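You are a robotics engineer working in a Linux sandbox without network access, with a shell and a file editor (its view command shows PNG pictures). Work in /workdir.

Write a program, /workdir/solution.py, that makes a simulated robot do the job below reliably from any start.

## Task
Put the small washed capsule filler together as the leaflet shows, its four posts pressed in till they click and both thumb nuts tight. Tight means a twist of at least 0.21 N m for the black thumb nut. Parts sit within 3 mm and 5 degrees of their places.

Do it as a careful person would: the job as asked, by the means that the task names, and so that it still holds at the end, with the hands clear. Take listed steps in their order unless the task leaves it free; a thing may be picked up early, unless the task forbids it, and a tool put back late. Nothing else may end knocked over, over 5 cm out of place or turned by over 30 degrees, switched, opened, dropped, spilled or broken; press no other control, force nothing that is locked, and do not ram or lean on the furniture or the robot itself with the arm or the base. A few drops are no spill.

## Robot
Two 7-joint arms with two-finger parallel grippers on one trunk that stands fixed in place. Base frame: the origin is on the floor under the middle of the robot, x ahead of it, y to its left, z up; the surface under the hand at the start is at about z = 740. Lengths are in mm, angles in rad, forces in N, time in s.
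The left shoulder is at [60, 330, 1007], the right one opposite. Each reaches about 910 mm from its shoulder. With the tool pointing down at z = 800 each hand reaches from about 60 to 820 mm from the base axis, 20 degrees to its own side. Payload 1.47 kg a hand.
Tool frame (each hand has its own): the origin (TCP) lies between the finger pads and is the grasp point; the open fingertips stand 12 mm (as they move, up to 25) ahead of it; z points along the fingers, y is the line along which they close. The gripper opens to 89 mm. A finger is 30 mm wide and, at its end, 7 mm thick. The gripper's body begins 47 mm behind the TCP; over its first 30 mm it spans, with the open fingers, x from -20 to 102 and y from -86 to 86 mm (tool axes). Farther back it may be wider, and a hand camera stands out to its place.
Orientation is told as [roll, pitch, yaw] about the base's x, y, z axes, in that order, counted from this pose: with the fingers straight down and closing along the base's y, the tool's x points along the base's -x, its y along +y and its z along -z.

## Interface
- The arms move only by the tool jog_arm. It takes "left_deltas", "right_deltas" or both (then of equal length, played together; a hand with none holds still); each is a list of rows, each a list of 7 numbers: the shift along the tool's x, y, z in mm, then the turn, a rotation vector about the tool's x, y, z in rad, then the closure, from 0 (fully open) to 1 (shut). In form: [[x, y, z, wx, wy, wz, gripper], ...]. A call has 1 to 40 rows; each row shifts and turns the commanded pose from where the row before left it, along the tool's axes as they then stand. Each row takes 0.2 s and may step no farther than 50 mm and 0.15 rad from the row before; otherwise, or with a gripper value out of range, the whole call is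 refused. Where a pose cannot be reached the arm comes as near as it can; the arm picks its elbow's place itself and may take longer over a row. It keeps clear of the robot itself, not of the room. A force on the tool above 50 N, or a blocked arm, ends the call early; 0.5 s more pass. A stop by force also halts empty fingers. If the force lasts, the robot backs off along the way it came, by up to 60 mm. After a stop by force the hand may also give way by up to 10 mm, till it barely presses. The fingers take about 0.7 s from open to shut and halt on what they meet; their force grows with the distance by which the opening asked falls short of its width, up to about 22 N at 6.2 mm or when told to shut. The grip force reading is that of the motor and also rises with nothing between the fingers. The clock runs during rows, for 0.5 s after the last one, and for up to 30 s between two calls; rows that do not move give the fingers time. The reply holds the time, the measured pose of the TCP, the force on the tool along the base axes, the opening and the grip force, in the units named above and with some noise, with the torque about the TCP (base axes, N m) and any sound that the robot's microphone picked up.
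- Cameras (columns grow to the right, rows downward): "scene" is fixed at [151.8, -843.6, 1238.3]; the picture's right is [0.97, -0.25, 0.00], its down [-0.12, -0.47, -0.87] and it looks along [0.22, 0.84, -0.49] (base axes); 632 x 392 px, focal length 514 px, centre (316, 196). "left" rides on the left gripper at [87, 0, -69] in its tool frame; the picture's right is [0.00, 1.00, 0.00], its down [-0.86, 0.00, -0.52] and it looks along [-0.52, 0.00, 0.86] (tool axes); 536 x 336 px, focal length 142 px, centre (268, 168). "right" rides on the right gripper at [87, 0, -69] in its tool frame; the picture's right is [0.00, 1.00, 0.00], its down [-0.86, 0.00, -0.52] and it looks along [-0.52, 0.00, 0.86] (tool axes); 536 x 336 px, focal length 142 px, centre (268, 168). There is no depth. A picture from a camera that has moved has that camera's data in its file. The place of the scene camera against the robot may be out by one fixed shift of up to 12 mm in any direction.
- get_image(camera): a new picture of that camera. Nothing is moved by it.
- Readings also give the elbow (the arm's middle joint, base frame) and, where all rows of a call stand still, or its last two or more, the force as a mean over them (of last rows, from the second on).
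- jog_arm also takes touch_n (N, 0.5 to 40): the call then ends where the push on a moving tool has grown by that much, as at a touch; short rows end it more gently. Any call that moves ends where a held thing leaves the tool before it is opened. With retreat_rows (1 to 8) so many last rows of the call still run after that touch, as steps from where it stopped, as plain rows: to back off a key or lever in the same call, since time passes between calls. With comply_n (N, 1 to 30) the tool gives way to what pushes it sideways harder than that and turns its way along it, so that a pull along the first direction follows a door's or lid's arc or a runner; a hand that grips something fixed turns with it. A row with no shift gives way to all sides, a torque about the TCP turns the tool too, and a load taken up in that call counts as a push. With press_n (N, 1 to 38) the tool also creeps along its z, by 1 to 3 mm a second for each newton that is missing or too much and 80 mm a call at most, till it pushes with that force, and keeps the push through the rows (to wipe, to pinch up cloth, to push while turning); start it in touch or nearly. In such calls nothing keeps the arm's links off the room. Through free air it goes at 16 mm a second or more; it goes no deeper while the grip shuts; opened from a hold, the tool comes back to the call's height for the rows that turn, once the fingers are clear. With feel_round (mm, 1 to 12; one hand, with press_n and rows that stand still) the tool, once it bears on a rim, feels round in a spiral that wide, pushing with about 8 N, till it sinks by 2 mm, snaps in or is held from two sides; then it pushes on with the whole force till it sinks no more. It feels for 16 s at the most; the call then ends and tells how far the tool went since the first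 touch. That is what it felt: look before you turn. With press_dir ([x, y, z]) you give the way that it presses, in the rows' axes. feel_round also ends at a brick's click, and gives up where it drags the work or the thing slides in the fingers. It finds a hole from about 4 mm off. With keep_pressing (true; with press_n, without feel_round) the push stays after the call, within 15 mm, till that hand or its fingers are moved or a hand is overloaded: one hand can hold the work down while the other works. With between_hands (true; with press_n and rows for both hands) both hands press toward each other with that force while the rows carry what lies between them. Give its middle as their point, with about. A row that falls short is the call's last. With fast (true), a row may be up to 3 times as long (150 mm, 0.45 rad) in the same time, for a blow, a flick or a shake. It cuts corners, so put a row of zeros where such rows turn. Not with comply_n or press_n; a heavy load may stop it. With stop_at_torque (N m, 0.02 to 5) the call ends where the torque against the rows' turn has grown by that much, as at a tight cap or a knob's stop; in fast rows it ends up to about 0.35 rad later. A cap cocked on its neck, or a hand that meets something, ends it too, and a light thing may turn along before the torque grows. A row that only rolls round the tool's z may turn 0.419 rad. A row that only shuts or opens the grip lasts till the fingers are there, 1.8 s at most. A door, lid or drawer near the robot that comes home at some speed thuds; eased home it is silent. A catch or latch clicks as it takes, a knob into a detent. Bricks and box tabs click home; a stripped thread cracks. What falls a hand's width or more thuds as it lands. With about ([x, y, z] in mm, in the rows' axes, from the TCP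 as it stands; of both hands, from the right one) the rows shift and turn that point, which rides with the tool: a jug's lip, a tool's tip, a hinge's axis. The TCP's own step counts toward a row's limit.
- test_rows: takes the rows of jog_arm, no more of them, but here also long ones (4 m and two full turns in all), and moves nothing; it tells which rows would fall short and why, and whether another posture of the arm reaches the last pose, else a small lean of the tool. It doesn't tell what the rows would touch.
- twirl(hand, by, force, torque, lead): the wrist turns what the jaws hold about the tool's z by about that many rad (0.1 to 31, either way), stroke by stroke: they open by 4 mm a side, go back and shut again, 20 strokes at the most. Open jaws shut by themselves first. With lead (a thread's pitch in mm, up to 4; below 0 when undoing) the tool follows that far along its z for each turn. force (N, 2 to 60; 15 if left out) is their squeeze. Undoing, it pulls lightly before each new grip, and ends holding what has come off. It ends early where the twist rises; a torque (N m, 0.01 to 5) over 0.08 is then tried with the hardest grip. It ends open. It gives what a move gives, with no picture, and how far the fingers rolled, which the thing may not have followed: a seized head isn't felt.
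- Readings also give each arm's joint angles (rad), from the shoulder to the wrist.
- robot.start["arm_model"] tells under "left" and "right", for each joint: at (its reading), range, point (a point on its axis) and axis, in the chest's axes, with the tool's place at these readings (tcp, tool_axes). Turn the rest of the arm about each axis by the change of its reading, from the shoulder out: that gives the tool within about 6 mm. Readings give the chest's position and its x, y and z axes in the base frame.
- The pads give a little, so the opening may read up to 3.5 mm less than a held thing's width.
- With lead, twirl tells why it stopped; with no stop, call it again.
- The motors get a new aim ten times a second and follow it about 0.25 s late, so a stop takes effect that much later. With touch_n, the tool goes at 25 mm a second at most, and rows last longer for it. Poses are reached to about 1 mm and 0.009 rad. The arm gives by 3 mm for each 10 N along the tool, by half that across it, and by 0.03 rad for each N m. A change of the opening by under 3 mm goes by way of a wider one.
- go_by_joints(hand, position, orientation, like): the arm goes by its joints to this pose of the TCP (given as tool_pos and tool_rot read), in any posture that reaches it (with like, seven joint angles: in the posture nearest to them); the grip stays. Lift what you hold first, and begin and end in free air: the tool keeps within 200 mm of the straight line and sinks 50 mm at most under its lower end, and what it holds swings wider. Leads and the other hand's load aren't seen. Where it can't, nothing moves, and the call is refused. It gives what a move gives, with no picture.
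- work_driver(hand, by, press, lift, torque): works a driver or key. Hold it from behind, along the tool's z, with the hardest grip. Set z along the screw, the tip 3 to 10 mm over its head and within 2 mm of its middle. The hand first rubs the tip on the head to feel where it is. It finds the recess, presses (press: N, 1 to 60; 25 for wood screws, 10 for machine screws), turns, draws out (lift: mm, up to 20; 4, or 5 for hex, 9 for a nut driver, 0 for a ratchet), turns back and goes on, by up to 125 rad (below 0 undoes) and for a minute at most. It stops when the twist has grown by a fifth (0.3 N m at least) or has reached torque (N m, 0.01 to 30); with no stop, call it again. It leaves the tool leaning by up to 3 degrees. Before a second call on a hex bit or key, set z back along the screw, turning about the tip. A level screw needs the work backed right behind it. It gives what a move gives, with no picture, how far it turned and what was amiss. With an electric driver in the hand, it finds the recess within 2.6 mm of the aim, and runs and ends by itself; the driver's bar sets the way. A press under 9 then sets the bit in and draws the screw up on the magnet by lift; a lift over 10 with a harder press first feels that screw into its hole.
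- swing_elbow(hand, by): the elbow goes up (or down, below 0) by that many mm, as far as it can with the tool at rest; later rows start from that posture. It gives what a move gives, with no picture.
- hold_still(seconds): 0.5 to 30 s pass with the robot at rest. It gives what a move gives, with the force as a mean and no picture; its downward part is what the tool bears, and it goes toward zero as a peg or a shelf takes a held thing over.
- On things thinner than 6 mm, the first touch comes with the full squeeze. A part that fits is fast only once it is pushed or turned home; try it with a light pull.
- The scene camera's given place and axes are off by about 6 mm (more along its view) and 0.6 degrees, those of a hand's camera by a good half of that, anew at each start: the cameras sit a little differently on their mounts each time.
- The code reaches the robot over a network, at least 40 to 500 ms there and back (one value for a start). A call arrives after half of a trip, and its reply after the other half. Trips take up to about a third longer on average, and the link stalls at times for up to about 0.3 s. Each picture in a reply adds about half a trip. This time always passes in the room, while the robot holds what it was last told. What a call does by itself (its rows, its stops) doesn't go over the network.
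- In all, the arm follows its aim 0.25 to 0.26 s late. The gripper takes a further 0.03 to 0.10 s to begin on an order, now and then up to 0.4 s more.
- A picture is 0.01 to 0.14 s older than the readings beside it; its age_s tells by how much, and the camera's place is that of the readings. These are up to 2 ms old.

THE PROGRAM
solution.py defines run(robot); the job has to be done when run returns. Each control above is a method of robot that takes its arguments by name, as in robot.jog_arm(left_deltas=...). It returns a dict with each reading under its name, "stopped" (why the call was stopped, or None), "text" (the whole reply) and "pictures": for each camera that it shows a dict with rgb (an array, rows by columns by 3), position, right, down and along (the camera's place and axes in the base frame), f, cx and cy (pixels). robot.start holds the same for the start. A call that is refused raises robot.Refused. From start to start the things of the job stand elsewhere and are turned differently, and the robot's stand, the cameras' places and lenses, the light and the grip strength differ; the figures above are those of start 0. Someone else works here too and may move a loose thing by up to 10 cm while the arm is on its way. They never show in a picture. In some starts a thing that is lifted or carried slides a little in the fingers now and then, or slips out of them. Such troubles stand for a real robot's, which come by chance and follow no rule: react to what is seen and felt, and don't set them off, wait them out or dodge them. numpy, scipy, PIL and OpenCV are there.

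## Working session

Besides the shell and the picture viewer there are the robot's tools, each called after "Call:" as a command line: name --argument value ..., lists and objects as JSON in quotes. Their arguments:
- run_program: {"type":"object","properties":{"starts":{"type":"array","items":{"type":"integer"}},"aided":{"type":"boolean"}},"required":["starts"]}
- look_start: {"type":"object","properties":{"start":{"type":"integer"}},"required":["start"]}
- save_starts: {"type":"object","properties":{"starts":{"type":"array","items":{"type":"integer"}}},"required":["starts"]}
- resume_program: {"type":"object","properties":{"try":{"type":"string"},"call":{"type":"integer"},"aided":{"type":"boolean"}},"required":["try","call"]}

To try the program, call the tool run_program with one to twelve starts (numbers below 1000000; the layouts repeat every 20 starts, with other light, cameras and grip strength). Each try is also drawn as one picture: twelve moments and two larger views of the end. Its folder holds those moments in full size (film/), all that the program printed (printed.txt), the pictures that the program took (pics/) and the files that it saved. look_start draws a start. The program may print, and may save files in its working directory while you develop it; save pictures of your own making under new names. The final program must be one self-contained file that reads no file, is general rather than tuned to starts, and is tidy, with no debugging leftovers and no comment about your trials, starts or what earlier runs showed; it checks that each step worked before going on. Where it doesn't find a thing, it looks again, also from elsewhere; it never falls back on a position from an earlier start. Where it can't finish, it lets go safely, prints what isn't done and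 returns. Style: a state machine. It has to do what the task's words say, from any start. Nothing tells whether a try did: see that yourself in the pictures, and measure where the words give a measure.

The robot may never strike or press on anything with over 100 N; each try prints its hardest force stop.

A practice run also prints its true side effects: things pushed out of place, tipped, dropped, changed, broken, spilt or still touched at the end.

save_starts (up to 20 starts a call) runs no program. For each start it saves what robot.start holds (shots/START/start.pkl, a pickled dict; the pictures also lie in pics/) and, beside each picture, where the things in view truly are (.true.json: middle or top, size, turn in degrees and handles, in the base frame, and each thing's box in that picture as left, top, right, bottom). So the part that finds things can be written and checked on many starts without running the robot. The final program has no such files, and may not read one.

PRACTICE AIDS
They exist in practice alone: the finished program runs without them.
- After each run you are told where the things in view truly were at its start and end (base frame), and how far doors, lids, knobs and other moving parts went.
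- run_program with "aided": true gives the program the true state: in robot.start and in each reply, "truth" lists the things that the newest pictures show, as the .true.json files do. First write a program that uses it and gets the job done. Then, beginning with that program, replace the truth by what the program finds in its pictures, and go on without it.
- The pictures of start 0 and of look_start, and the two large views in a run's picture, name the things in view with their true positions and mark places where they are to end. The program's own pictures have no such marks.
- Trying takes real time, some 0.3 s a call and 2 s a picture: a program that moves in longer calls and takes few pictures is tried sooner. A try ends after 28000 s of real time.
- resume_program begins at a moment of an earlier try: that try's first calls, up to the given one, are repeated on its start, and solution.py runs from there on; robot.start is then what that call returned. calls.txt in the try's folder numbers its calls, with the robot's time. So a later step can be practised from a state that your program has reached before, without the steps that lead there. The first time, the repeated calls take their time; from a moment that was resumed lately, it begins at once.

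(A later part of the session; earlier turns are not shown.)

```bash
cd /workdir; cat src/a_head.py src/b_solids.py src/c_parts.py
```

```text
"""Assembles the small capsule filler in the order of its leaflet.

Lengths are in mm, angles in rad, forces in N.  A pose is a 4x4 matrix.
"""
import enum
import functools
import itertools
from dataclasses import dataclass, field, replace

import cv2
import numpy as np
from scipy import ndimage
from scipy.optimize import least_squares
from scipy.spatial.transform import Rotation

PI = np.pi
UP = np.array([0.0, 0.0, 1.0])
HANDS = ("left", "right")


# ---------------------------------------------------------------- geometry

def frame(at=(0, 0, 0), turn=(0, 0, 0)):
    """The pose with this origin and this rotation vector (or arrays of them)."""
    at, turn = np.broadcast_arrays(np.asarray(at, float), np.asarray(turn, float))
    pose = np.zeros(at.shape[:-1] + (4, 4))
    pose[..., :3, :3] = Rotation.from_rotvec(turn.copy()).as_matrix()
    pose[..., :3, 3] = at
    pose[..., 3, 3] = 1
    return pose


def shift(x, y, z):
    return frame((x, y, z))


def about_x(angle):
    return frame(turn=(angle, 0, 0))


def about_y(angle):
    return frame(turn=(0, angle, 0))


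def about_z(angle):
    return frame(turn=(0, 0, angle))


def inv(pose):
    return np.linalg.inv(pose)


def turned(pose, vectors):
    return np.asarray(vectors, float) @ np.swapaxes(pose[..., :3, :3], -1, -2)


def placed(pose, points):
    origin = pose[:3, 3] if pose.ndim == 2 else pose[:, None, :3, 3]
    return turned(pose, points) + origin


def moved_to(pose, at):
    pose = pose.copy()
    pose[:3, 3] = at
    return pose


def raised(pose, by):
    return shift(0, 0, by) @ pose


def turn_of(pose):
    return Rotation.from_matrix(pose[..., :3, :3]).as_rotvec()


def norm(vectors):
    return np.linalg.norm(vectors, axis=-1)


def unit(vectors):
    return vectors / np.maximum(norm(vectors), 1e-9)[..., None]


def dot(a, b):
    return np.einsum("...i,...i->...", a, b)


def distance(a, b):
    return norm(a[:3, 3] - b[:3, 3])


def wrap(angle):
    return (angle + PI) % (2 * PI) - PI


def tilt(pose):
    """The angle between a pose's z and the vertical."""
    return np.arccos(np.clip(pose[2, 2], -1, 1))


def heading(pose):
    """The turn about the vertical that is left when a pose is stood upright."""
    return np.arctan2(pose[1, 0] - pose[0, 1], pose[0, 0] + pose[1, 1])


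def upright(pose):
    return frame(pose[:3, 3], (0, 0, heading(pose)))


DOWN = about_y(PI)


def pointing_down(at, yaw):
    """The tool's pose with the fingers straight down."""
    return frame(at, (0, 0, yaw)) @ DOWN


# ---------------------------------------------------------------- solids

@dataclass(frozen=True)
class Prism:
    """An upright prism with rounded corners, in the frame of its part."""
    x: float
    y: float
    half_x: float
    half_y: float
    low: float
    high: float
    radius: float = 0.0

    @property
    def is_round(self):
        return self.radius == self.half_x == self.half_y

    def outline(self, z, spacing):
        """Points of the outline at this height, and its direction at each."""
        if self.is_round:
            count = int(max(8, 2 * PI * self.radius / min(spacing, 4)))
            angle = np.arange(count) * 2 * PI / count
            out = np.stack([np.cos(angle), np.sin(angle), 0 * angle], 1)
            return self.radius * out + (self.x, self.y, z), np.cross(UP, out)
        points, ways = [], []
        for side in (-1, 1):
            for step in spaced(self.half_y - self.radius, spacing):
                points.append((side * self.half_x, step, 0))
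                ways.append((0, 1, 0))
            for step in spaced(self.half_x - self.radius, spacing):
                points.append((step, side * self.half_y, 0))
                ways.append((1, 0, 0))
        return np.array(points, float) + (self.x, self.y, z), np.array(ways, float)

    def flanks(self, eye, spacing):
        """Points of the upright lines along which an eye's rays graze a cylinder, or of a sharp prism's corners."""
        if self.is_round:
            toward = np.array([eye[0] - self.x, eye[1] - self.y, 0])
            lean, toward = min(self.radius / max(norm(toward), 1e-9), 1), unit(toward)
            feet = [self.radius * (lean * toward + side * np.sqrt(1 - lean ** 2) * np.cross(UP, toward))
                    for side in (-1, 1)]
        elif self.radius == 0:
            feet = [np.array([a * self.half_x, b * self.half_y, 0]) for a in (-1, 1) for b in (-1, 1)]
        else:
            feet = []
        heights = (self.low + self.high) / 2 + spaced((self.high - self.low) / 2, spacing)
        points = np.array([foot + (self.x, self.y, z) for foot in feet for z in heights]).reshape(-1, 3)
        return points, np.tile(UP, (len(points), 1))

    def grid(self, spacing):
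        """A lattice of points that fills the prism up to its faces, and which of them lie on one."""
        half = np.array([self.half_x, self.half_y, (self.high - self.low) / 2])
        axes = [np.linspace(-h, h, int(np.ceil(2 * h / spacing)) + 1) for h in half]
        points = np.stack(np.meshgrid(*axes), -1).reshape(-1, 3)
        outside = np.isclose(np.abs(points), half).any(1)
        if self.is_round:
            points[:, :2] *= np.minimum(1, self.radius / np.maximum(norm(points[:, :2]), 1e-9))[:, None]
        return points + (self.x, self.y, (self.low + self.high) / 2), outside


def spaced(half, spacing):
    count = int(max(1, round(2 * half / spacing)))
    return (np.arange(count) + 0.5) * 2 * half / count - half


def cylinder(x, y, radius, low, high):
    return Prism(x, y, radius, radius, low, high, radius)


def skin(prisms, spacing):
    return np.vstack([points[outside] for points, outside in (prism.grid(spacing) for prism in prisms)])


class Solids:
    """Prisms at their places in the room."""

    def __init__(self, items):
        self.items = list(items)
        prisms = [prism for prism, _ in self.items]
        middles = [pose @ shift(p.x, p.y, (p.low + p.high) / 2) for p, pose in self.items]
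        self.into = inv(np.array(middles).reshape(-1, 4, 4))
        self.half = np.array([(p.half_x, p.half_y, (p.high - p.low) / 2) for p in prisms]).reshape(-1, 1, 3)
        self.radius = np.array([p.radius for p in prisms]).reshape(-1, 1)
        self.round = np.array([p.is_round for p in prisms], bool).reshape(-1, 1)

    def gaps(self, points, steep=1.0):
        """Distances from each prism to each point, below zero inside; those along its axis count steep-fold."""
        beyond = np.abs(placed(self.into, points)) - self.half
        flat = beyond[..., :2] + self.radius[..., None]
        aside = norm(np.maximum(flat, 0)) + np.minimum(flat.max(-1), 0) - self.radius
        above = beyond[..., 2] * steep
        return np.hypot(np.maximum(aside, 0), np.maximum(above, 0)) + np.minimum(np.maximum(aside, above), 0)

    def near(self, point, reach):
        return Solids(itertools.compress(self.items, self.gaps([point])[:, 0] < reach))

    def first_hits(self, origins, ends, shrink=0.0):
        """At which share of its length each line first meets a prism; infinite where it meets none."""
        start = placed(self.into, np.atleast_2d(origins))
        way = placed(self.into, ends) - start + 1e-9
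        half = self.half - shrink
        one, other = (-half - start) / way, (half - start) / way
        enter, leave = np.minimum(one, other).max(-1), np.maximum(one, other).min(-1)
        a, b = dot(way[..., :2], way[..., :2]), dot(start[..., :2], way[..., :2])
        square = b * b - a * (dot(start[..., :2], start[..., :2]) - half[..., 0] ** 2)
        root = np.sqrt(np.maximum(square, 0))
        enter = np.where(self.round, np.maximum(enter, (-b - root) / a), enter)
        leave = np.where(self.round, np.minimum(leave, (-b + root) / a), leave)
        return np.where((enter < leave) & (enter > 0), enter, np.inf).min(0, initial=np.inf)

    def hide(self, eye, points):
        return self.first_hits(eye, points, shrink=0.3) < 1

    def heights(self, points):
        """The height of the uppermost surface at each point's x and y."""
        sky = np.asarray(points, float) * (1, 1, 0) + (0, 0, 2000)
        return 2000 - 2000 * np.minimum(self.first_hits(sky, sky * (1, 1, 0)), 1)


# ---------------------------------------------------------------- the gripper

OPEN = 89.0


def tip_depth(width):
    """How far the fingertips stand ahead of the TCP at this opening."""
    return np.sqrt(55 ** 2 - (35.5 - (OPEN - width) / 2) ** 2) - 30


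def finger_prisms(width):
    tip = tip_depth(width)
    steps = [(0, 7, 0, 10), (0, 13, 10, 40), (0, 25, 36, 52), (6, 38, 48, 64), (18, 52, 59, 90)]
    return [Prism(0, side * (width + inner + outer) / 2, 15, (outer - inner) / 2, tip - far, tip - close)
            for inner, outer, close, far in steps for side in (-1, 1)]


PALM = [Prism(0, 0, 30, 54, -70, -47), Prism(0, 0, 37, 54, -130, -70), Prism(-44, 0, 14, 18, -122, -80)]
CAMERA_BOX = [Prism(93.5, 0, 18.5, 14, -105, -65), Prism(60, 0, 25, 8, -130, -92)]
WRIST = [cylinder(0, 0, 62, -260, -130)]
BODY_SKIN = np.vstack([skin(PALM + CAMERA_BOX, 9), skin(WRIST, 25)])


@functools.lru_cache(maxsize=64)
def gripper_skin(width):
    fingers = finger_prisms(width)
    return np.vstack([skin(fingers[:4], 4), skin(fingers[4:], 8), BODY_SKIN])


# ---------------------------------------------------------------- the parts

FLIP = about_x(PI)
ON_ITS_SIDE = about_y(PI / 2)


@dataclass(eq=False)
class Shape:
    """A kind of thing.  Its frame lies in the middle of its underside, with y along its longer side."""
    name: str
    colour: str
    prisms: list
    holes: list = field(default_factory=list)
    studs: list = field(default_factory=list)
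    turns: int = 2
    reversible: bool = False
    rests: tuple = (np.eye(4),)
    spacing: float = 7.0
    faint: float = 0.6

    def __post_init__(self):
        rims = [prism.outline(z, self.spacing) for prism in self.prisms + self.holes for z in (prism.low, prism.high)]
        rims += [prism.outline(prism.high, self.spacing) for prism in self.studs]
        self.rims, self.rim_ways = (np.vstack(column) for column in zip(*rims))
        self.height = max(prism.high for prism in self.prisms + self.studs)
        self.middle = np.array([0, 0, self.height / 2])
        self.size = norm(self.rims - self.middle).max()
        self.skin = skin(self.prisms + self.studs, max(4, self.size / 15))
        self.skin = self.material_among(self.skin)
        cloud = np.random.default_rng(0).uniform(self.skin.min(0), self.skin.max(0), (2000, 3))
        self.bulk = self.material_among(cloud)[:60]
        cloud = np.random.default_rng(0).uniform(self.skin.min(0) - 7, self.skin.max(0) + 7, (2000, 3))
        away = Solids(self.at(np.eye(4))).gaps(cloud).min(0)
        self.halo = cloud[(away > 3.5) & (away < 7)][:150]

    def material_among(self, points):
        inside = Solids(self.at(np.eye(4))).gaps(points).min(0) < 0.01
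        hollow = Solids((hole, np.eye(4)) for hole in self.holes).gaps(points).min(0, initial=1) < 0.01
        return points[inside & ~hollow]

    def at(self, pose):
        return [(prism, pose) for prism in self.prisms + self.studs]

    def contour(self, eye):
        """All edges that might show to an eye at this place in the shape's frame."""
        lines = [(self.rims, self.rim_ways)] + [prism.flanks(eye, 0.6 * self.spacing) for prism in self.prisms]
        return tuple(np.vstack(column) for column in zip(*lines))

    def surround(self, eye):
        """Points that such an eye sees just beside the shape."""
        grown = Solids(self.at(np.eye(4))).first_hits(eye, self.halo, shrink=-2.5)
        return self.halo[np.isinf(grown)]

    def symmetries(self):
        turns = [about_z(2 * PI * k / self.turns) for k in range(self.turns)]
        flipped = [turn @ shift(0, 0, self.height) @ FLIP for turn in turns]
        return turns + flipped if self.reversible else turns


POST_SPOTS = [(x, y) for y in (-70, 70) for x in (18, -18)]
STUD_SPOTS = [(0, -112), (0, 112)]
CAPSULE_SPOTS = [(13 * i, 13 * (j - 3.5)) for i in (-1, 0, 1) for j in range(8)]
BASE_TOP = 17.7
STUD_TOP = 70.0
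TENON = 11.5
THREAD_PITCH = 1.25


def bores(spots, radius, high):
    return [cylinder(x, y, radius, 0, high) for x, y in spots]


def plate(name, colour, half_length, thickness, holes, **more):
    return Shape(name, colour, [Prism(0, 0, 29, half_length, 0, thickness, 6)],
                 holes + bores(POST_SPOTS, 5.3, thickness), **more)


ROUND = dict(turns=24, rests=(np.eye(4), ON_ITS_SIDE))
BASE = Shape("base", "green",
             [Prism(-9, 0, 49, 130, 0, BASE_TOP, 6), Prism(-47, 0, 6, 40, BASE_TOP, 27.5)]
             + [cylinder(x, y, 3.75, BASE_TOP, STUD_TOP) for x, y in STUD_SPOTS],
             bores(POST_SPOTS, 4.1, BASE_TOP) + [Prism(-47, 0, 2.4, 36.1, BASE_TOP, 27.5)], turns=1)
POST = Shape("post", "steel", [cylinder(0, 0, 4, 0, TENON), cylinder(0, 0, 5, TENON, 79)],
             studs=[cylinder(0, 0, 2.2, 79, 87)], faint=0.35, **ROUND)
EJECTOR = plate("ejector plate", "black", 82, 5, [], studs=[cylinder(x, y, 2.5, 5, 17) for x, y in CAPSULE_SPOTS])
SPRING = Shape("spring", "coil", [cylinder(0, 0, 7.5, 0, 20)], bores([(0, 0)], 5.7, 20), reversible=True,
               faint=0.75, **ROUND)
LONG_PLATE = plate("long plate", "green", 126, 12, bores(CAPSULE_SPOTS, 3.9, 12) + bores(STUD_SPOTS, 4.3, 12))
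WASHER = Shape("washer", "steel", [cylinder(0, 0, 8, 0, 1.6)], bores([(0, 0)], 4.2, 1.6), turns=24, faint=0.5)
NUT = Shape("thumb nut", "black", [cylinder(0, 0, 13.7, 0, 16)], bores([(0, 0)], 4, 16), reversible=True,
            faint=0.85, **ROUND)
MIDDLE_PLATE = plate("middle plate", "orange", 82, 8, bores(CAPSULE_SPOTS, 4.05, 8))
CAPPING_PLATE = plate("capping plate", "green", 82, 10, bores(CAPSULE_SPOTS, 4.05, 10))
GUARD_FRAME = plate("guard frame", "cream", 82, 12, [Prism(0, 0, 21.7, 55.6, 0, 12)])
CARD = Shape("scraper card", "none", [Prism(0, 0, 1.2, 35, 0, 42), Prism(0, 0, 4, 35, 42, 53.5)], spacing=5,
             faint=0.25)
TAMPER = Shape("tamper", "blue", [Prism(0, 0, 20, 54, 8, 13, 3), Prism(0, 0, 6, 29, 13, 36, 2)],
               studs=[Prism(0, 0, 15.5, 48, 0, 8)], spacing=5)

BOARD_TOP = 12.0
BOARD = Shape("board", "none",
              [Prism(0, 0, 160, 315, 0, BOARD_TOP), Prism(-40, -225, 15, 76, BOARD_TOP, 34),
               Prism(140, 0, 10, 30, BOARD_TOP, 23)]
              + [Prism(x, y + side * 30, 28, 4, BOARD_TOP, 24) for side in (-1, 1)
                 for x, y in [(-115, -225), (-110, 225), (-8, 225), (95, 225)]],
              studs=[cylinder(12, y, 4.5, BOARD_TOP, 21) for y in (-165, -205, -245, -285)]
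              + [cylinder(62, y, 3, BOARD_TOP, top) for y, top in ((-165, 24), (-205, 24), (-243, 18), (-289, 18))],
              turns=1, spacing=12)
LEAFLET = Shape("leaflet", "cream", [Prism(1, 0, 1, 210, 0, 297)], turns=1, spacing=20)
TABLE = Prism(0, 0, 3000, 3000, -60, 0)

# Where the board's racks keep the parts, and where the leaflet is propped up behind it: where to look first.
RACKED = [(BASE, shift(60, 0, 12)), (LONG_PLATE, shift(-100, 0, 24)), (MIDDLE_PLATE, shift(-110, 225, 24)),
          (CAPPING_PLATE, shift(-8, 225, 24)), (EJECTOR, shift(95, 225, 24)), (GUARD_FRAME, shift(-115, -225, 24)),
          (TAMPER, shift(125, -225, 12)), (CARD, shift(140, 0, 12))] \
    + [(POST, shift(-40, y, 12)) for y in (-165, -205, -245, -285)] \
    + [(WASHER, shift(62, y, 20)) for y in (-165, -205)]
KIT = Shape("kit", "green", [replace(shape.prisms[0], x=shape.prisms[0].x + pose[0, 3], y=pose[1, 3], low=pose[2, 3],
                                     high=pose[2, 3] + shape.prisms[0].high) for shape, pose in RACKED[:4]], turns=1)
PROPPED = shift(225, 10, 6) @ about_y(PI / 6)
```

```bash
cd /workdir; cat src/d_vision.py src/e_search.py src/f_bench.py
```

```text
# ---------------------------------------------------------------- pictures

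def ramp(values, low, high):
    return np.clip((values - low) / (high - low), 0, 1)


def blurred(image, sigma):
    return cv2.GaussianBlur(image, (0, 0), sigma)


def sampled(image, pixels, how=cv2.INTER_LINEAR):
    """An image's values at a two-dimensional array of pixel positions; zero outside it."""
    return cv2.remap(image, pixels.astype(np.float32), None, how)


def edge_field(image, sigma):
    """Per pixel, the doubled angle of the colour gradient as a vector: long on thin clear edges, short on shading."""
    gx, gy = (cv2.Sobel(image, -1, *order) / 8 for order in ((1, 0), (0, 1)))
    xx, xy, yy = dot(gx, gx), dot(gx, gy), dot(gy, gy)
    vectors = np.stack([xx - yy, 2 * xy], -1) / (xx + yy + 10 ** 2)[..., None]
    return 1.4 * (blurred(vectors, sigma) - blurred(vectors, 2 * sigma + 3))


def doubled(normals):
    x, y = normals[..., 0], normals[..., 1]
    return np.stack([x * x - y * y, 2 * x * y], -1)


def camera_pose(picture):
    axes = np.stack([picture["right"], picture["down"], picture["along"]], 1)
    return frame(picture["position"], Rotation.from_matrix(axes).as_rotvec())


class View:
    """A picture, the pose of its camera, and the prisms of the hand that stand in its way."""

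    def __init__(self, picture, pose, blinds=()):
        self.image = blurred(picture["rgb"].astype(np.float32), 0.6)
        self.focal = picture["f"]
        self.centre = np.array([picture["cx"], picture["cy"]]) - 0.5
        self.pose = pose
        self.blinds = list(blinds)
        self.cache = {}

    @property
    def eye(self):
        return self.pose[:3, 3]

    def project(self, points, pose=None):
        pose = self.pose if pose is None else pose
        local = (points - pose[:3, 3]) @ pose[:3, :3]
        return local[..., :2] / np.maximum(local[..., 2:], 1e-3) * self.focal + self.centre

    def project_edges(self, points, ways):
        """The pixels of edge points, and the normals of their edges in the picture."""
        pixels = self.project(points)
        along = unit(self.project(points + 0.3 * ways) - pixels)
        return pixels, along[..., ::-1] * (1, -1)

    def frames(self, pixels, border=3):
        return ((pixels > border) & (pixels < np.array(self.image.shape[1::-1]) - 1 - border)).all(-1)

    def unblocked(self):
        """Per pixel, 1 where the view is neither cut off by the picture's rim nor by the hand."""
        if "unblocked" not in self.cache:
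            mask = np.pad(np.ones(np.array(self.image.shape[:2]) - 2, np.float32), 1)
            for prism, pose in self.blinds:
                corners = np.clip(self.project(placed(pose, prism.grid(1e3)[0])), -5e3, 5e3)
                cv2.fillConvexPoly(mask, cv2.convexHull(corners.astype(np.int32)), 0)
            self.cache["unblocked"] = cv2.erode(mask, np.ones((7, 7)))
        return self.cache["unblocked"]

    def edges(self, sigma):
        if sigma not in self.cache:
            self.cache[sigma] = edge_field(self.image, sigma)
        return self.cache[sigma]

    def likeness(self, colour):
        """Per pixel, from 0 to 1, how much it looks like this material."""
        if colour not in self.cache:
            self.cache[colour] = blurred(self.material(colour).astype(np.float32), 1.0)
        return self.cache[colour]

    def material(self, colour):
        red, green, blue = np.moveaxis(self.image + 8, -1, 0)
        bright = np.maximum(np.maximum(red, green), blue)
        dull = np.minimum(np.minimum(red, green), blue)
        usual = np.median(bright[:len(bright) // 2 + 30])
        grey = ramp(dull / bright, 0.5, 0.7)
        if colour == "green":
            return ramp(1 - np.maximum(red, blue) / green, 0.05, 0.25)
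        if colour == "orange":
            return ramp(1 - blue / red, 0.62, 0.75) * ramp(red / usual, 0.6, 0.9)
        if colour == "blue":
            return ramp(1 - red / blue, 0.45, 0.6) * ramp(1 - green / blue, 0.2, 0.35)
        if colour == "black":
            return ramp(bright / usual, 0.75, 0.5) * grey
        if colour == "cream":
            return ramp(dull / usual, 0.75, 1.0) * grey
        if colour == "none":
            return np.zeros_like(red)
        ground = cv2.medianBlur(np.clip(self.image, 0, 255).astype(np.uint8), 45)
        stands_out = ramp(norm(self.image - ground) / usual, 0.05, 0.25) * grey
        if colour == "steel":
            return 0.5 * stands_out
        glitter = np.sqrt(np.maximum(cv2.cornerMinEigenVal(dull / usual, 5), 0))
        return (stands_out + 2 * ramp(glitter, 0.008, 0.05) * blurred(grey, 1.0)) / 3

    def edge_near(self, pixels, normals, reach):
        """Along each normal: the way to the nearest clear edge, in pixels, and from 0 to 1 how clear it is."""
        steps = np.arange(-reach - 1, reach + 1.01, 0.25)
        profile = sampled(self.image, pixels[:, None] + steps[:, None] * normals[:, None], cv2.INTER_CUBIC)
        slope, steps = norm(profile[:, 4:] - profile[:, :-4]), steps[2:-2]
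        before, here, after = slope[:, :-2], slope[:, 1:-1], slope[:, 2:]
        peaks = np.where((here >= before) & (here >= after), here, 0)
        best = np.argmax(peaks * np.exp(-0.5 * (steps[1:-1] / (0.7 * reach)) ** 2), 1)
        a, b, c, peak = (values[np.arange(len(best)), best] for values in (before, here, after, peaks))
        way = steps[1:-1][best] + 0.125 * np.clip((a - c) / (a - 2 * b + c - 1e-6), -2, 2)
        return way, ramp(peak, 3, 25)


# ---------------------------------------------------------------- fitting shapes to pictures

def nudged(pose, shape, steps, axes):
    """A pose shifted and turned about the shape's middle by six numbers each, given along these axes."""
    pivot = moved_to(axes, placed(pose, shape.middle))
    return pivot @ frame(steps[..., :3], steps[..., 3:]) @ inv(pivot) @ pose


@dataclass
class Sight:
    """What one view can see of a shape, in the shape's frame."""
    view: View
    points: np.ndarray
    ways: np.ndarray
    bulk: np.ndarray
    halo: np.ndarray


def sights_of(shape, pose, views, others):
    """For each view that sees the shape at about this pose, the edges and the material that nothing hides."""
    sights = []
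    for view in views:
        eye = placed(inv(pose), view.eye)
        points, ways = shape.contour(eye)
        room = others + view.blinds
        at, inner = placed(pose, points), placed(pose, shape.bulk)
        seen = view.frames(view.project(at)) & ~Solids(room + shape.at(pose)).hide(view.eye, at)
        bare = view.frames(view.project(inner)) & ~Solids(room).hide(view.eye, inner)
        if seen.sum() >= 8 and bare.any():
            sights.append(Sight(view, points[seen], ways[seen], shape.bulk[bare], shape.surround(eye)))
    return sights


def agreement(shape, poses, sights, sigma, most=90):
    """How well the pictures bear out each pose: by the edges' directions, and by the material's look."""
    edges, looks, weights = [], [], []
    for sight in sights:
        some = np.linspace(0, len(sight.points) - 1, min(most, len(sight.points))).astype(int)
        pixels, normals = sight.view.project_edges(placed(poses, sight.points[some]), turned(poses, sight.ways[some]))
        edges.append(dot(sampled(sight.view.edges(sigma), pixels), doubled(normals)).mean(1))
        inside, beside = (sampled(sight.view.likeness(shape.colour), sight.view.project(placed(poses, cloud))).mean(1)
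                          for cloud in (sight.bulk, sight.halo))
        looks.append(inside - beside)
        weights.append(len(sight.points) / norm(sight.view.eye - poses[0, :3, 3]))
    return np.average(edges, 0, weights), np.average(looks, 0, weights)


def home_in(shape, pose, views, others, spread, axes=np.eye(4), crowd=500):
    """The pose within about this spread that the pictures bear out best, by a shrinking random search."""
    rng = np.random.default_rng(0)
    spread = np.asarray(spread, float)
    mean, cov = np.zeros(6), np.diag(spread ** 2)
    for round_, sigma in enumerate((2.5, 2.5, 2.5, 1.4, 1.4, 1.4, 0.7, 0.7, 0.7)):
        if round_ % 3 == 0:
            sights = sights_of(shape, nudged(pose, shape, mean, axes), views, others)
            if not sights:
                return pose
        steps = rng.multivariate_normal(mean, cov, crowd * (4 if round_ == 0 else 1), check_valid="ignore")
        edges, looks = agreement(shape, nudged(pose, shape, steps, axes), sights, sigma)
        merit = edges + looks - 0.003 * ((steps / spread) ** 2).sum(1)
        best = steps[np.argsort(-merit)[:crowd // 20]]
        mean, cov = best[:len(best) // 2].mean(0), 1.3 * np.cov(best.T) + 0.05 * cov
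    return nudged(pose, shape, mean, axes)


def measure_edges(sight, pose, reach):
    """Where the picture shows each of the sight's edge points: pixel, normal and weight."""
    pixels, normals = sight.view.project_edges(placed(pose, sight.points), turned(pose, sight.ways))
    way, clear = sight.view.edge_near(pixels, normals, reach)
    return pixels + way[:, None] * normals, normals, clear


def sharpen(shape, pose, views, others, spread, axes=np.eye(4)):
    """The pose that lays the shape's edges on those of the pictures to a fraction of a pixel."""
    steps = np.zeros(6)
    for reach in (2.5, 1.5, 1.5):
        now = nudged(pose, shape, steps, axes)
        sights = sights_of(shape, now, views, others)
        found = [measure_edges(sight, now, reach) for sight in sights]

        def misfit(trial):
            there = nudged(pose, shape, trial, axes)
            errors = [weight * dot(sight.view.project(placed(there, sight.points)) - pixels, normals)
                      for sight, (pixels, normals, weight) in zip(sights, found)]
            return np.concatenate([softened(error) for error in errors] + [trial / spread])

        steps = least_squares(misfit, steps, x_scale=spread, max_nfev=12).x
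    return nudged(pose, shape, steps, axes)


def softened(errors):
    """Pixel errors rescaled so that least squares minds the large ones little."""
    return np.sign(errors) * np.sqrt(np.log1p((errors / 0.5) ** 2))


def evidence(shape, pose, views, others):
    """How well the edges and the material's look bear a pose out; both zero where nothing sees it."""
    sights = sights_of(shape, pose, views, others)
    if not sights:
        return 0.0, 0.0
    edges, looks = agreement(shape, pose[None], sights, 0.7, most=1000)
    return edges[0], looks[0]


def fit_mount(shape, pose, views, tools, mount):
    """The camera's pose on the tool with which all views of one shape agree, and the shape's pose."""
    seen = []
    for view in views:
        rough = home_in(shape, pose, [view], [], (8, 8, 6, 0.02, 0.02, 0.03), crowd=1500)
        fine = sharpen(shape, rough, [view], [], np.array((3, 3, 3, 0.02, 0.02, 0.02)))
        seen += [(sight, tools[views.index(view)], measure_edges(sight, fine, 1.5))
                 for sight in sights_of(shape, fine, [view], [])]

    def unpack(trial):
        return mount @ frame(trial[:3], trial[3:6]), nudged(pose, shape, trial[6:], np.eye(4))

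    def errors(trial):
        camera, there = unpack(trial)
        return np.concatenate([weight * dot(sight.view.project(placed(there, sight.points), tool @ camera) - pixels,
                                            normals) for sight, tool, (pixels, normals, weight) in seen])

    scale = np.array([8, 8, 8, 0.02, 0.02, 0.02, 30, 30, 5, 0.02, 0.02, 0.1])
    steps = least_squares(lambda trial: np.append(errors(trial), trial / scale), np.zeros(12), x_scale=scale,
                          loss="soft_l1").x
    steps = least_squares(lambda trial: np.append(softened(errors(trial)), trial / scale), steps, x_scale=scale).x
    return unpack(steps)


# ---------------------------------------------------------------- searching the table

class PlanView:
    """Several views laid over one another on a level plane, where only what lies in that plane stays sharp."""

    def __init__(self, views, centre, half, cell, z, colour):
        axes = [middle + np.arange(-reach, reach, cell) for middle, reach in zip(centre, half)]
        self.points = np.stack(np.meshgrid(*axes, [z], indexing="ij"), -1)[:, :, 0]
        self.cell = cell
        total, weights = 0.0, 1e-12
        for view in views:
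            pixels = view.project(self.points)
            weight = sampled(view.unblocked(), pixels) * (view.eye[2] - z) / norm(self.points - view.eye) ** 4
            edges = edge_field(sampled(view.image, pixels), 0.7)
            layers = np.dstack([edges, sampled(view.likeness(colour), pixels)])
            total, weights = total + layers * weight[..., None], weights + weight
        self.layers = (total / weights[..., None]).astype(np.float32)

    def match(self, points, ways, bulk, halo):
        """For each cell, the agreement of these edges, this material and its surround when laid around it."""
        reach = int(np.abs(np.vstack([points, bulk, halo])[:, :2]).max() / self.cell) + 2
        pattern = np.zeros((2 * reach + 1, 2 * reach + 1, 3), np.float32)
        for where, layers, values in ((points, slice(0, 2), doubled(ways[:, :2] * (1, -1)) / len(points)),
                                      (bulk, slice(2, 3), 1 / len(bulk)), (halo, slice(2, 3), -1 / len(halo))):
            rows, columns = (np.round(where[:, :2] / self.cell).astype(int) + reach).T
            np.add.at(pattern[..., layers], (rows, columns), values)
        return sum(cv2.filter2D(self.layers[..., k], -1, pattern[..., k], borderType=cv2.BORDER_CONSTANT)
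                   for k in range(3))


def at_rest(shape, rest):
    """The shape in this attitude, its middle over the origin and its lowest point at height zero."""
    middle = placed(rest, shape.middle)
    return shift(-middle[0], -middle[1], -placed(rest, shape.skin)[:, 2].min()) @ rest


def seen_from_above(shape, pose):
    """The height of most edges that show from above; and those edges, the material and its surround."""
    eye = np.array([0, 0, 1e4])
    points, ways = shape.contour(placed(inv(pose), eye))
    halo = placed(pose, shape.surround(placed(inv(pose), eye)))
    points, ways = placed(pose, points), turned(pose, ways)
    seen = ~Solids(shape.at(pose)).hide(eye, points) & (np.abs(ways[:, 2]) < 0.5)
    level = np.median(points[seen, 2])
    seen &= np.abs(points[:, 2] - level) < max(5, 0.7 * level * (tilt(pose) > 1))
    return level, (points[seen], unit(ways[seen] * (1, 1, 0)), placed(pose, shape.bulk), halo)


def likely_poses(shape, rest, views, centre, half, floors, cell=2.0):
    """The poses in this attitude, on floors of these heights, at which the views look like the shape; best first."""
    pose = at_rest(shape, rest)
    level, pattern = seen_from_above(shape, pose)
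    yaws = np.linspace(0, 2 * PI, 2 * int(np.clip(shape.size / cell, 8, 48)), endpoint=False)
    if shape.turns > 2 and tilt(rest) == 0:
        yaws = yaws[:1]
    elif shape.turns == 2 or shape.reversible:
        yaws = yaws[:len(yaws) // 2]
    found = []
    for floor in floors:
        plan = PlanView(views, centre, half, cell, floor + level, shape.colour)
        merits = np.array([plan.match(*(turned(about_z(yaw), some) for some in pattern)) for yaw in yaws])
        merit, best = merits.max(0), merits.argmax(0)
        peaks = (merit == ndimage.maximum_filter(merit, int(14 / cell))) & (merit > 0.15)
        found += zip(merit[peaks], plan.points[peaks] - level * UP, yaws[best[peaks]])
    return (frame(at, yaw * UP) @ pose for _, at, yaw in sorted(found, key=lambda entry: -entry[0]))


# ---------------------------------------------------------------- what is known of the bench

@dataclass(eq=False)
class Thing:
    """A thing at its pose; merit tells how well the pictures bore that pose out."""
    shape: Shape
    pose: np.ndarray
    merit: float = 0.0
    racked: bool = False

    @property
    def middle(self):
        return placed(self.pose, self.shape.middle)

    @property
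    def prisms(self):
        return self.shape.at(self.pose)


# How far a pose may be off, in x, y, z and in the turns about them.
RACK_PLAY = np.array([1.5, 1.5, 0.7, 0.004, 0.004, 0.02])
LEVEL = np.array([3, 3, 0.7, 0.004, 0.004, 0.2])
LEANING = np.array([4, 4, 4, 0.2, 0.2, 0.08])
TOPPLED = np.array([4, 4, 4, 0.5, 0.5, 0.3])


def examine(shape, pose, views, others, spread, axes=np.eye(4)):
    """The thing as the views show it, near this pose."""
    views = sorted(views, key=lambda view: norm(view.eye - pose[:3, 3]))[:5]
    pose = home_in(shape, pose, views, others, spread, axes)
    if shape is not SPRING or tilt(pose) < 0.3:
        pose = sharpen(shape, pose, views, others, np.minimum(spread, (2, 2, 2, 0.1, 0.1, 0.1)), axes)
    return Thing(shape, pose, sum(evidence(shape, pose, views, others)))


def squared_up(thing):
    """A round thing's pose, spun about its axis so that its x is horizontal-ahead or, when it lies, uppermost."""
    if thing.shape.turns <= 2:
        return thing.pose
    wanted = (UP if 0.3 < tilt(thing.pose) < PI - 0.3 else np.array([1.0, 0, 0])) @ thing.pose[:3, :3]
    return thing.pose @ about_z(np.arctan2(wanted[1], wanted[0]))


class Room:
    """What a hand has to keep clear of: as solids, and as a skyline that is widened all round."""
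    CELL, HALF = 4.0, 700.0

    def __init__(self, things, table):
        self.solids = Solids([item for thing in things for item in thing.prisms] + [(TABLE, table)])
        self.corner = table[:2, 3] - self.HALF
        points = np.vstack([placed(thing.pose, thing.shape.skin) for thing in things])
        tops = np.full((int(2 * self.HALF / self.CELL),) * 2, table[2, 3] + BOARD_TOP + SPRING.height, np.float32)
        np.maximum.at(tops, self.cells(points), points[:, 2])
        self.tops = cv2.dilate(tops, cv2.getStructuringElement(cv2.MORPH_ELLIPSE, (9, 9)))

    def cells(self, points):
        cells = np.clip((points[..., :2] - self.corner) / self.CELL, 0, 2 * self.HALF / self.CELL - 1).astype(int)
        return cells[..., 0], cells[..., 1]

    def overlap(self, points):
        """How far each point lies under the skyline."""
        return self.tops[self.cells(points)] - points[..., 2]

    def over(self, pose, cloud, margin):
        """The pose, raised if need be so that these points of it are this far over the skyline."""
        return raised(pose, max(0, self.overlap(placed(pose, cloud)).max() + margin))

    def clearance(self, points):
        """The least gap between the points and the solids; heights are known better, and count fourfold."""
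        return self.solids.gaps(points[self.overlap(points) > -8], steep=4).min(initial=8.0)


class Bench:
    """The table with the drying board, the leaflet and all parts whose places are known."""

    def __init__(self, board_pose):
        self.board = Thing(BOARD, board_pose)
        self.leaflet = Thing(LEAFLET, board_pose @ PROPPED)
        self.parts = [Thing(shape, board_pose @ pose) for shape, pose in RACKED]

    @property
    def board_top(self):
        return self.board.pose[2, 3] + BOARD_TOP

    def prisms(self, *without):
        things = [thing for thing in [self.board, self.leaflet] + self.parts if thing not in without]
        return [item for thing in things for item in thing.prisms] + [(TABLE, self.board.pose)]

    def room(self, *without):
        things = [thing for thing in [self.board, self.leaflet] + self.parts if thing not in without]
        return Room(things, self.board.pose)

    def floors(self, centre, half):
        """The heights of the broad level surfaces around a spot."""
        axes = [np.linspace(middle - reach, middle + reach, 25) for middle, reach in zip(centre, half)]
        spots = np.stack(np.meshgrid(*axes, [0]), -1).reshape(-1, 3)
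        levels, counts = np.unique(np.round(Solids(self.prisms(self.leaflet)).heights(spots)), return_counts=True)
        floors = []
        for level in levels[np.argsort(-counts)][:np.sum(counts >= 6)]:
            if all(abs(level - floor) > 3 for floor in floors):
                floors.append(level)
        return floors

    def of_shape(self, shape):
        return [part for part in self.parts if part.shape is shape]

    def take_stock(self, views):
        """Fits the board and the leaflet, and notes which parts are in their racks."""
        pose = home_in(KIT, self.board.pose, views, [], (5, 5, 5, 0.001, 0.001, 0.02))
        self.board.pose = upright(sharpen(KIT, pose, views, [], RACK_PLAY * (1, 1, 3, 0.1, 0.1, 1)))
        self.parts = [Thing(shape, self.board.pose @ pose) for shape, pose in RACKED]
        others = self.prisms(self.leaflet)
        pose = home_in(LEAFLET, self.leaflet.pose, views, others, (30, 35, 0.5, 0.003, 0.003, 0.14), crowd=1200)
        self.leaflet.pose = sharpen(LEAFLET, pose, views, others, np.array((5, 5, 0.5, 0.003, 0.01, 0.03)))
        for part, (shape, pose) in zip(list(self.parts), RACKED):
            seen = examine(shape, self.board.pose @ pose, views, self.prisms(part), RACK_PLAY)
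            part.pose, part.merit, part.racked = seen.pose, seen.merit, True
            if seen.merit < 0.8 * shape.faint or distance(seen.pose, self.board.pose @ pose) > 3:
                self.parts.remove(part)

    def confirm(self, part, views):
        """Fits a part afresh to close views, in whichever way it lies; strikes it off if they do not show it."""
        self.parts.remove(part)
        shape, others = part.shape, self.prisms()
        spread = 2 * RACK_PLAY if part.racked else LEVEL if shape.turns > 2 else LEANING
        fits = [examine(shape, part.pose, views, others, spread)] if views else []
        if views and shape.turns > 2 and not part.racked:
            fits += self.search(shape, views, part.middle, (20, 20), self.floors(part.middle, (12, 12)), 1)
            toppled = examine(shape, max(fits, key=lambda fit: fit.merit).pose, views, others, TOPPLED)
            if shape is NUT and self.could_lie(shape, toppled.pose):
                fits.append(replace(toppled, merit=toppled.merit - 0.08))
        best = max(fits, key=lambda fit: fit.merit, default=None)
        if best is None or best.merit < shape.faint:
            return False
        part.pose, part.merit = best.pose, best.merit
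        self.parts.append(part)
        return True

    def could_lie(self, shape, pose):
        """Whether something bears the shape at this pose, and nothing else is in its place or on top of it."""
        thing = Thing(shape, pose)
        near = Solids(self.prisms()).near(thing.middle, shape.size + 5)
        outside = placed(pose, shape.skin)
        borne = near.gaps(outside).min(initial=np.inf) < 4
        buried = near.heights([thing.middle])[0] > outside[:, 2].max() + 4
        sunk = np.mean(near.gaps(placed(pose, shape.bulk)).min(0, initial=0) < -1) > (0.06 if shape.size < 30 else 0.2)
        taken = any(norm(part.middle - thing.middle) < 0.6 * min(shape.size, part.shape.size) + 3
                    for part in self.parts)
        return borne and not (buried or sunk or taken)

    def search(self, shape, views, centre, half, floors, count):
        """Up to so many things that look like the shape and are not known yet, the likeliest first."""
        found, others = [], self.prisms()
        for rest in shape.rests:
            poses = (pose for pose in likely_poses(shape, rest, views, centre, half, floors)
                     if self.could_lie(shape, pose))
            for pose in itertools.islice(poses, 2 * count + 2):
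                found.append(examine(shape, pose, views, others, LEVEL if shape.size < 30 else LEANING))
        distinct = []
        for thing in sorted(found, key=lambda thing: -thing.merit):
            if self.could_lie(shape, thing.pose) and all(norm(thing.middle - d.middle) > shape.size for d in distinct):
                distinct.append(thing)
        return distinct[:count]
```

```bash
cd /workdir; cat src/g_arm.py src/h_plan.py
```

```text
# ---------------------------------------------------------------- the arms

class Mishap(Exception):
    """Something went otherwise than planned; the job goes on from a fresh look."""


class Dropped(Mishap):
    """The held part has left the fingers."""


class Arm:
    """One arm with its gripper and its camera.  A held part is its load, posed in the tool's frame."""

    def __init__(self, robot, name):
        self.robot, self.name = robot, name
        self.side = 1 if name == "left" else -1
        self.shoulder = np.array([60.0, 330.0 * self.side, 1007.0])
        self.home = pointing_down((330, 480 * self.side, 1020), 0.9 * self.side)
        self.closure = 0.0
        self.load = None
        self.note(robot.start)
        self.mount = inv(self.pose) @ camera_pose(robot.start["pictures"][name])

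    def note(self, reply):
        turn = Rotation.from_euler("xyz", reply[f"{self.name}_tool_rot"]).as_rotvec()
        self.pose = frame(reply[f"{self.name}_tool_pos"], turn) @ DOWN
        self.width = reply[f"{self.name}_grip_width"]
        self.roll = reply[f"{self.name}_joint angles"][6]
        self.stopped = reply["stopped"] or ""
        self.heard = str(reply.get("heard") or "")

    @property
    def load_pose(self):
        return self.pose @ self.load.pose

    # -- what the arm can reach

    def outward(self, pose):
        """The horizontal way from the shoulder to the wrist."""
        return (pose[:3, 3] - 230 * pose[:3, 2] - self.shoulder)[:2]

    def bearing(self, pose):
        return np.arctan2(*self.outward(pose)[::-1])

    def winding(self, pose):
        """About how far the last joint stands from its lower stop at a pose."""
        return (self.side * (heading(pose @ DOWN) - self.bearing(pose)) + 0.2) % (2 * PI) - 0.2

    def strain(self, pose):
        """Zero for a pose well within reach, up to about 1 at its limits, infinite beyond them."""
        reach, winding = norm(self.outward(pose)), self.winding(pose)
        if not (215 < reach < 716 and 0.1 < winding < 5.8):
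            return np.inf
        return ramp(reach, 650, 716) + ramp(reach, 280, 215) + 0.5 * ramp(abs(winding - 2.95), 2.5, 2.85)

    def route(self, waypoints, step, turn_step=0.14):
        """Poses in straight lines through the waypoints, turning the way round that the wrist allows."""
        poses = [self.pose]
        winding = self.roll + PI + wrap(self.winding(self.pose) - self.roll - PI)
        for end in waypoints:
            start = poses[-1]
            yaws = [heading(pose @ DOWN) for pose in (start, end)]
            leans = [turn_of(about_z(-yaw) @ pose @ DOWN) for yaw, pose in zip(yaws, (start, end))]
            turn = wrap(yaws[1] - yaws[0])
            winding += self.side * (turn - wrap(self.bearing(end) - self.bearing(start)))
            laps = int(winding < -0.4) - int(winding > 6.3) if abs(turn) > 0.2 else 0
            turn, winding = turn + self.side * 2 * PI * laps, winding + 2 * PI * laps
            count = int(np.ceil(max(distance(start, end) / step, (abs(turn) + norm(leans[1] - leans[0])) / turn_step)))
            for share in np.arange(1, count + 1) / max(count, 1):
                at = start[:3, 3] + share * (end[:3, 3] - start[:3, 3])
                lean = leans[0] + share * (leans[1] - leans[0])
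                poses.append(frame(at, (yaws[0] + share * turn) * UP) @ frame(turn=lean) @ DOWN)
        return np.array(poses)

    def rows(self, poses):
        steps = inv(poses[:-1]) @ poses[1:]
        return [[*map(float, step[:3, 3]), *map(float, turn_of(step)), self.closure] for step in steps]

    def reaches(self, *waypoints):
        try:
            reply = self.robot.test_rows(**{f"{self.name}_deltas": self.rows(self.route(waypoints, 200, 0.7))})
        except self.robot.Refused:
            return False
        return "every row is in reach" in reply

    # -- moving

    def jog(self, rows, **guards):
        """Plays rows, and tells whether they ran to their end."""
        for first in range(0, len(rows), 40):
            self.note(self.robot.jog_arm(**{f"{self.name}_deltas": rows[first:first + 40]}, **guards))
            if self.load and self.width < 3:
                raise Dropped(f"the {self.load.shape.name} left the fingers")
            if self.stopped:
                return False
        return True

    def move(self, *waypoints, step=40):
        if not self.jog(self.rows(self.route(waypoints, step))):
            self.wait()
            raise Mishap(f"the {self.name} arm was stopped: {self.stopped}")

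    def probe(self, target, touch, step=2):
        """Moves slowly toward a pose, and tells whether it touched something on the way."""
        return not self.jog(self.rows(self.route([target], step)), touch_n=touch)

    def wait(self, rows=3, **guards):
        return self.jog([[0, 0, 0, 0, 0, 0, self.closure]] * rows, **guards)

    def press_down(self, force, rows=5, **guards):
        self.wait(rows, press_n=force, press_dir=[float(value) for value in -self.pose[2, :3]], **guards)

    def settle(self, target, point=(0, 0, 0), within=0.5):
        """Nudges the tool until this point of it stands where it would at the target pose."""
        for gain in (1, 0.9, 0.7, 0.7, 0.6, 0.6):
            error, turn = placed(target, point) - placed(self.pose, point), turn_of(inv(self.pose) @ target)
            if norm(error * (1, 1, 0.5)) <= within and norm(turn) < 0.012:
                return
            swung = self.pose @ shift(*point) @ frame(turn=gain * turn * (norm(turn) > 0.006)) @ inv(shift(*point))
            self.move(shift(*gain * error) @ swung, step=5)
        if norm(placed(target, point) - placed(self.pose, point)) > 3:
            raise Mishap(f"the {self.name} arm does not get to its pose")

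    def travel(self, target, room, opening=None):
        """Goes up as far as the skyline asks, across, and down to the target."""
        if opening is not None:
            self.closure = closure_for(opening)
        cloud = np.vstack([self.cloud(self.width), self.cloud(opening or self.width)])[::3]
        poses = self.route([target], 12, 0.1)
        cruise = (poses[:, 2, 3] + room.overlap(placed(poses, cloud)).max(1)).max() + 12
        if (room.overlap(placed(poses, cloud)) < -12).all():
            return self.move(target)
        start, end = (raised(pose, max(0, cruise - pose[2, 3])) for pose in (self.pose, target))
        if end[2, 3] - target[2, 3] > 5 and distance(start, end) > 60:
            self.move(start, end)
            return self.move(end, target, step=15)
        return self.move(start, end, target, step=40 if distance(start, end) > 60 else 15)

    def cloud(self, opening):
        """Points all over the gripper and its load, in the tool's frame."""
        load = [np.repeat(placed(self.load.pose, self.load.shape.skin), 3, 0)] if self.load else []
        return np.vstack([gripper_skin(round(opening))] + load)

    # -- turning a nut

    def roll_by(self, angle, lead=0.0, **guards):
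        """Rolls about the fingers, following a thread of this pitch; tells whether nothing stopped it."""
        count = int(np.ceil(abs(angle) / 0.82))
        rolling = [[0, 0, 0, 0, 0, float(angle / count / 2), self.closure]] * count if count else []
        sinking = [[0, 0, float(lead * angle / (2 * PI)), 0, 0, 0, self.closure]] if lead else []
        return self.jog(rolling + sinking + rolling, **guards)

    def spin(self, angle, opening):
        """Runs the nut between the fingers down by this angle, stroke by stroke; tells how far that sinks it."""
        axis, done = self.pose[:3, 3].copy(), 0.0
        while done < angle - 0.3:
            self.roll_by(self.side * self.roll - 2.5)
            sunk = axis - THREAD_PITCH * done / (2 * PI) * UP
            self.settle(pointing_down(sunk, heading(self.pose @ DOWN)), (0, 0, 20), within=0.6)
            self.shut()
            before = self.roll
            free = self.roll_by(min(5.0, angle - done), THREAD_PITCH, stop_at_torque=0.12)
            done += abs(self.roll - before)
            self.open_to(opening)
            if not free:
                break
        return THREAD_PITCH * done / (2 * PI)

    def tighten(self, torque):
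        """Turns the nut between the fingers until it resists with this torque; tells how far that was."""
        rolled = 0.0
        for _ in range(3):
            reply = self.robot.twirl(hand=self.name, by=12, torque=torque, lead=THREAD_PITCH)
            self.note(reply)
            self.closure = closure_for(self.width)
            rolled += float(reply.get("fingers rolled") or 0)
            if "torque asked for" in self.stopped:
                return rolled
        raise Mishap("a thumb nut does not get tight")

    # -- the fingers and the camera

    def open_to(self, width):
        self.load, self.closure = None, closure_for(width)
        self.wait(2)

    def shut(self):
        self.closure = 1.0
        self.wait(2)

    def view(self, picture):
        blinds = [(prism, self.pose) for prism in finger_prisms(self.width) + PALM]
        return View(picture, self.pose @ self.mount, blinds)

    def look(self):
        return self.view(self.robot.get_image(camera=self.name)["pictures"][self.name])

    def viewpoint(self, eye, attitude, room):
        """The tool's pose in this attitude with the camera at this place, or as much higher as the skyline asks."""
        return room.over(moved_to(attitude, eye - turned(attitude, self.mount[:3, 3])), self.cloud(self.width), 16)


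def closure_for(width):
    return float(np.clip(1 - width / OPEN, 0, 1))


# ---------------------------------------------------------------- the leaflet's steps, and ways to hold the parts

@dataclass(eq=False)
class Place:
    """Where a part is put, in the base's frame.

    entry: the height of the part's underside at which it first meets what guides it.
    drop:  how far above the place it may be let go, to slide the rest of the way.
    """
    shape: Shape
    pose: np.ndarray
    entry: float
    drop: float = 3.0
    touch: float = 6.0
    part: Thing = None


POST_TOP = BASE_TOP - TENON + POST.height
SPRING_SEAT = BASE_TOP + 5
DECK = SPRING_SEAT + SPRING.height + LONG_PLATE.height
NUT_SEAT = DECK + WASHER.height
NUT_START = STUD_TOP - 7
CAPPED = DECK + MIDDLE_PLATE.height + CAPPING_PLATE.height
TIGHT = 0.3


def leaflet_steps():
    def centred(shape, z):
        return [Place(shape, shift(0, 0, z), POST_TOP, drop=5)]

    return [[Place(POST, shift(x, y, BASE_TOP - TENON), BASE_TOP, drop=7, touch=5) for x, y in POST_SPOTS],
            centred(EJECTOR, BASE_TOP),
            [Place(SPRING, shift(x, y, SPRING_SEAT), POST_TOP, drop=45, touch=4) for x, y in POST_SPOTS],
            centred(LONG_PLATE, DECK - LONG_PLATE.height),
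            [Place(WASHER, shift(x, y, DECK), STUD_TOP, drop=8, touch=3) for x, y in STUD_SPOTS],
            [Place(NUT, shift(x, y, NUT_START), STUD_TOP, drop=3.5, touch=3) for x, y in STUD_SPOTS],
            centred(MIDDLE_PLATE, DECK),
            centred(CAPPING_PLATE, DECK + MIDDLE_PLATE.height),
            centred(GUARD_FRAME, CAPPED),
            [Place(CARD, shift(-47, 0, BASE_TOP), 27.5, touch=3)],
            [Place(TAMPER, shift(0, 0, CAPPED - 8), CAPPED + GUARD_FRAME.height, touch=4)]]


@dataclass(eq=False)
class Hold:
    """A way to grip a part: the tool's pose in the part's frame, the width between the pads, and a reluctance."""
    grip: np.ndarray
    width: float
    cost: float


def hold(width, tips, cost=0.0, lean=0.0, yaw=0.0, roll=0.0):
    """The hold that has the middle of the fingertips at this point of the part."""
    grip = shift(*tips) @ about_z(yaw) @ about_x(roll) @ about_y(lean) @ DOWN @ shift(0, 0, -tip_depth(width))
    return Hold(grip, width, cost)


def slanted(radius, along, cost):
    """A hold at 45 degrees on a round part: it can be taken up lying, by the fingers' corners, and set upright."""
    corner = 15 * np.sqrt(0.5)
    return hold(2 * radius, (corner + 1.3 - min(radius, 9), 0, along - corner), cost, lean=PI / 4)


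def round_holds(radius, low, high):
    width = 2 * radius
    return ([hold(width, (0, 0, low)), hold(width, (0, 0, high), 0.4)]
            + [hold(width, (aside, 0, high), 0.8) for aside in (-7, 7)]
            + [hold(width, (0, 0, high), 1.0, lean) for lean in (-0.35, 0.35)])


def plate_holds(tips):
    return [hold(58, (0, along, tips), abs(along) / 16, yaw=PI / 2) for along in (0, -14, 14, -28, 28)]


HOLDS = {
    POST: [hold(10, (0, 0, 59))] + [slanted(5, along, 1.5 + k / 4) for k, along in enumerate((62, 50, 72))],
    SPRING: round_holds(7.5, 6, 11) + [slanted(7.5, along, 1.5 + abs(along - 10) / 8) for along in (10, 13, 7)],
    WASHER: [hold(16, (0, 0, -2)), hold(16, (0, 0, 0.7), 1.0)],
    NUT: round_holds(13.4, 4, 8) + [slanted(13.4, 8, 1.5)],
    EJECTOR: plate_holds(1.2), MIDDLE_PLATE: plate_holds(1.5), LONG_PLATE: plate_holds(2),
    CAPPING_PLATE: plate_holds(2), GUARD_FRAME: plate_holds(2),
    CARD: [hold(70, (aside, 0, 39)) for aside in (-5, 5)],
    TAMPER: [hold(12, (0, 0, 22), yaw=PI / 2)] + [hold(12, (0, 0, 26), 1, lean, PI / 2) for lean in (-0.35, 0.35)],
}
SCREWING = HOLDS[NUT][0]
RELEASE_SLACK = 4.0


@dataclass(eq=False)
class Plan:
    """With which arm and hold a part is taken, how wide the fingers open for it, and where it is let go."""
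    arm: Arm
    hold: Hold
    grasp: np.ndarray
    opening: float
    goal: np.ndarray


def crowding(room, tool, width, slack):
    """Zero where the fingers have ample room to open by this slack a side, infinite where they would touch."""
    gap = slack + 1
    for opening in (width + 2 * slack, width):
        gap = min(gap, room.clearance(placed(tool, gripper_skin(opening))))
        if gap < 1.2:
            return np.inf
    return 8 / gap - 1


def ways_to_take(part, way, arm, room):
    """Each feasible grasp with this hold: its cost, the tool's pose and the opening."""
    for symmetry in part.shape.symmetries():
        tool = squared_up(part) @ symmetry @ way.grip
        level = abs(tool[2, 1]) < (0.1 if part.shape.turns > 2 else 0.6)
        if level and tool[2, 2] < -0.5 and np.isfinite(arm.strain(tool)):
            cost, slack = min((crowding(room, tool, way.width, slack), slack) for slack in (7, 4))
            if np.isfinite(cost):
                turning = abs(arm.winding(tool) - arm.winding(arm.pose))
                yield cost + arm.strain(tool) + 0.08 * turning, tool, way.width + 2 * slack


def ways_to_leave(goals, drop, way, arm, room):
    """Each feasible release with this hold, at one of the goals or within the drop above it: its cost and pose."""
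    for goal in goals:
        if np.isfinite(arm.strain(goal @ way.grip)):
            heights = np.linspace(0, 0.6 * drop, 4) if drop else [0]
            cost, height = min((crowding(room, raised(goal, height) @ way.grip, way.width, RELEASE_SLACK)
                                + 0.02 * height, height) for height in heights)
            if np.isfinite(cost):
                yield cost + arm.strain(goal @ way.grip), raised(goal, height)


def plan_move(part, goals, drop, arms, room, shunned=()):
    """The easiest plan that takes the part to one of the goals, or None.  The first of the arms is preferred."""
    plans = []
    for way, (rank, arm) in itertools.product(HOLDS[part.shape], enumerate(arms)):
        if plans and min(cost for cost, _ in plans) < way.cost + 0.9:
            continue
        takes = list(ways_to_take(part, way, arm, room))
        for leave, goal in ways_to_leave(goals, drop, way, arm, room) if takes else ():
            for take, grasp, opening in takes:
                turning = abs(arm.winding(goal @ way.grip) - arm.winding(grasp))
                failed = sum(distance(grasp, old) < 8 and dot(grasp[:3, 1], old[:3, 1]) ** 2 > 0.8 for old in shunned)
                cost = way.cost + take + leave + 0.1 * turning + 0.4 * rank + failed
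                plans.append((cost, Plan(arm, way, grasp, opening, goal)))
    tried = []
    for _, plan in sorted(plans, key=lambda entry: entry[0]):
        ends = (plan.grasp, plan.goal @ plan.hold.grip)
        if len(tried) < 15 and not any(arm is plan.arm and np.allclose(ends, old, atol=0.4) for arm, old in tried):
            tried.append((plan.arm, ends))
            if plan.arm.reaches(*(raised(end, height) for end in ends for height in (100, 0, 100))):
                return plan
    return None


def free_spots(part, attitude, bench, arms, count=6):
    """Poses in this attitude on the board or the table, with ample room and in reach of all these arms."""
    room, resting = bench.room(part), at_rest(part.shape, attitude)
    around = np.vstack([placed(resting, part.shape.skin) * (1, 1, 0) + 22 * way for way in
                        np.array([(1, 0, 0), (-1, 0, 0), (0, 1, 0), (0, -1, 0)])])[::5]
    spots = []
    for x, y in itertools.product(np.arange(-150, 170, 20), np.arange(-450, 450, 20)):
        at = placed(bench.board.pose, (x, y, 0))
        if all(260 < norm((at - arm.shoulder)[:2]) < 690 for arm in arms):
            spots.append((norm(at - part.middle), at))
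    poses = []
    for _, at in sorted(spots, key=lambda entry: entry[0]):
        heights = room.solids.near(at, part.shape.size + 130).heights(around + at)
        if np.ptp(heights) < 1 and heights[0] < at[2] + BOARD_TOP + 2 and norm((at - part.middle)[:2]) > 25:
            poses.append(shift(at[0], at[1], heights[0]) @ resting)
        if len(poses) == count:
            break
    return poses
```

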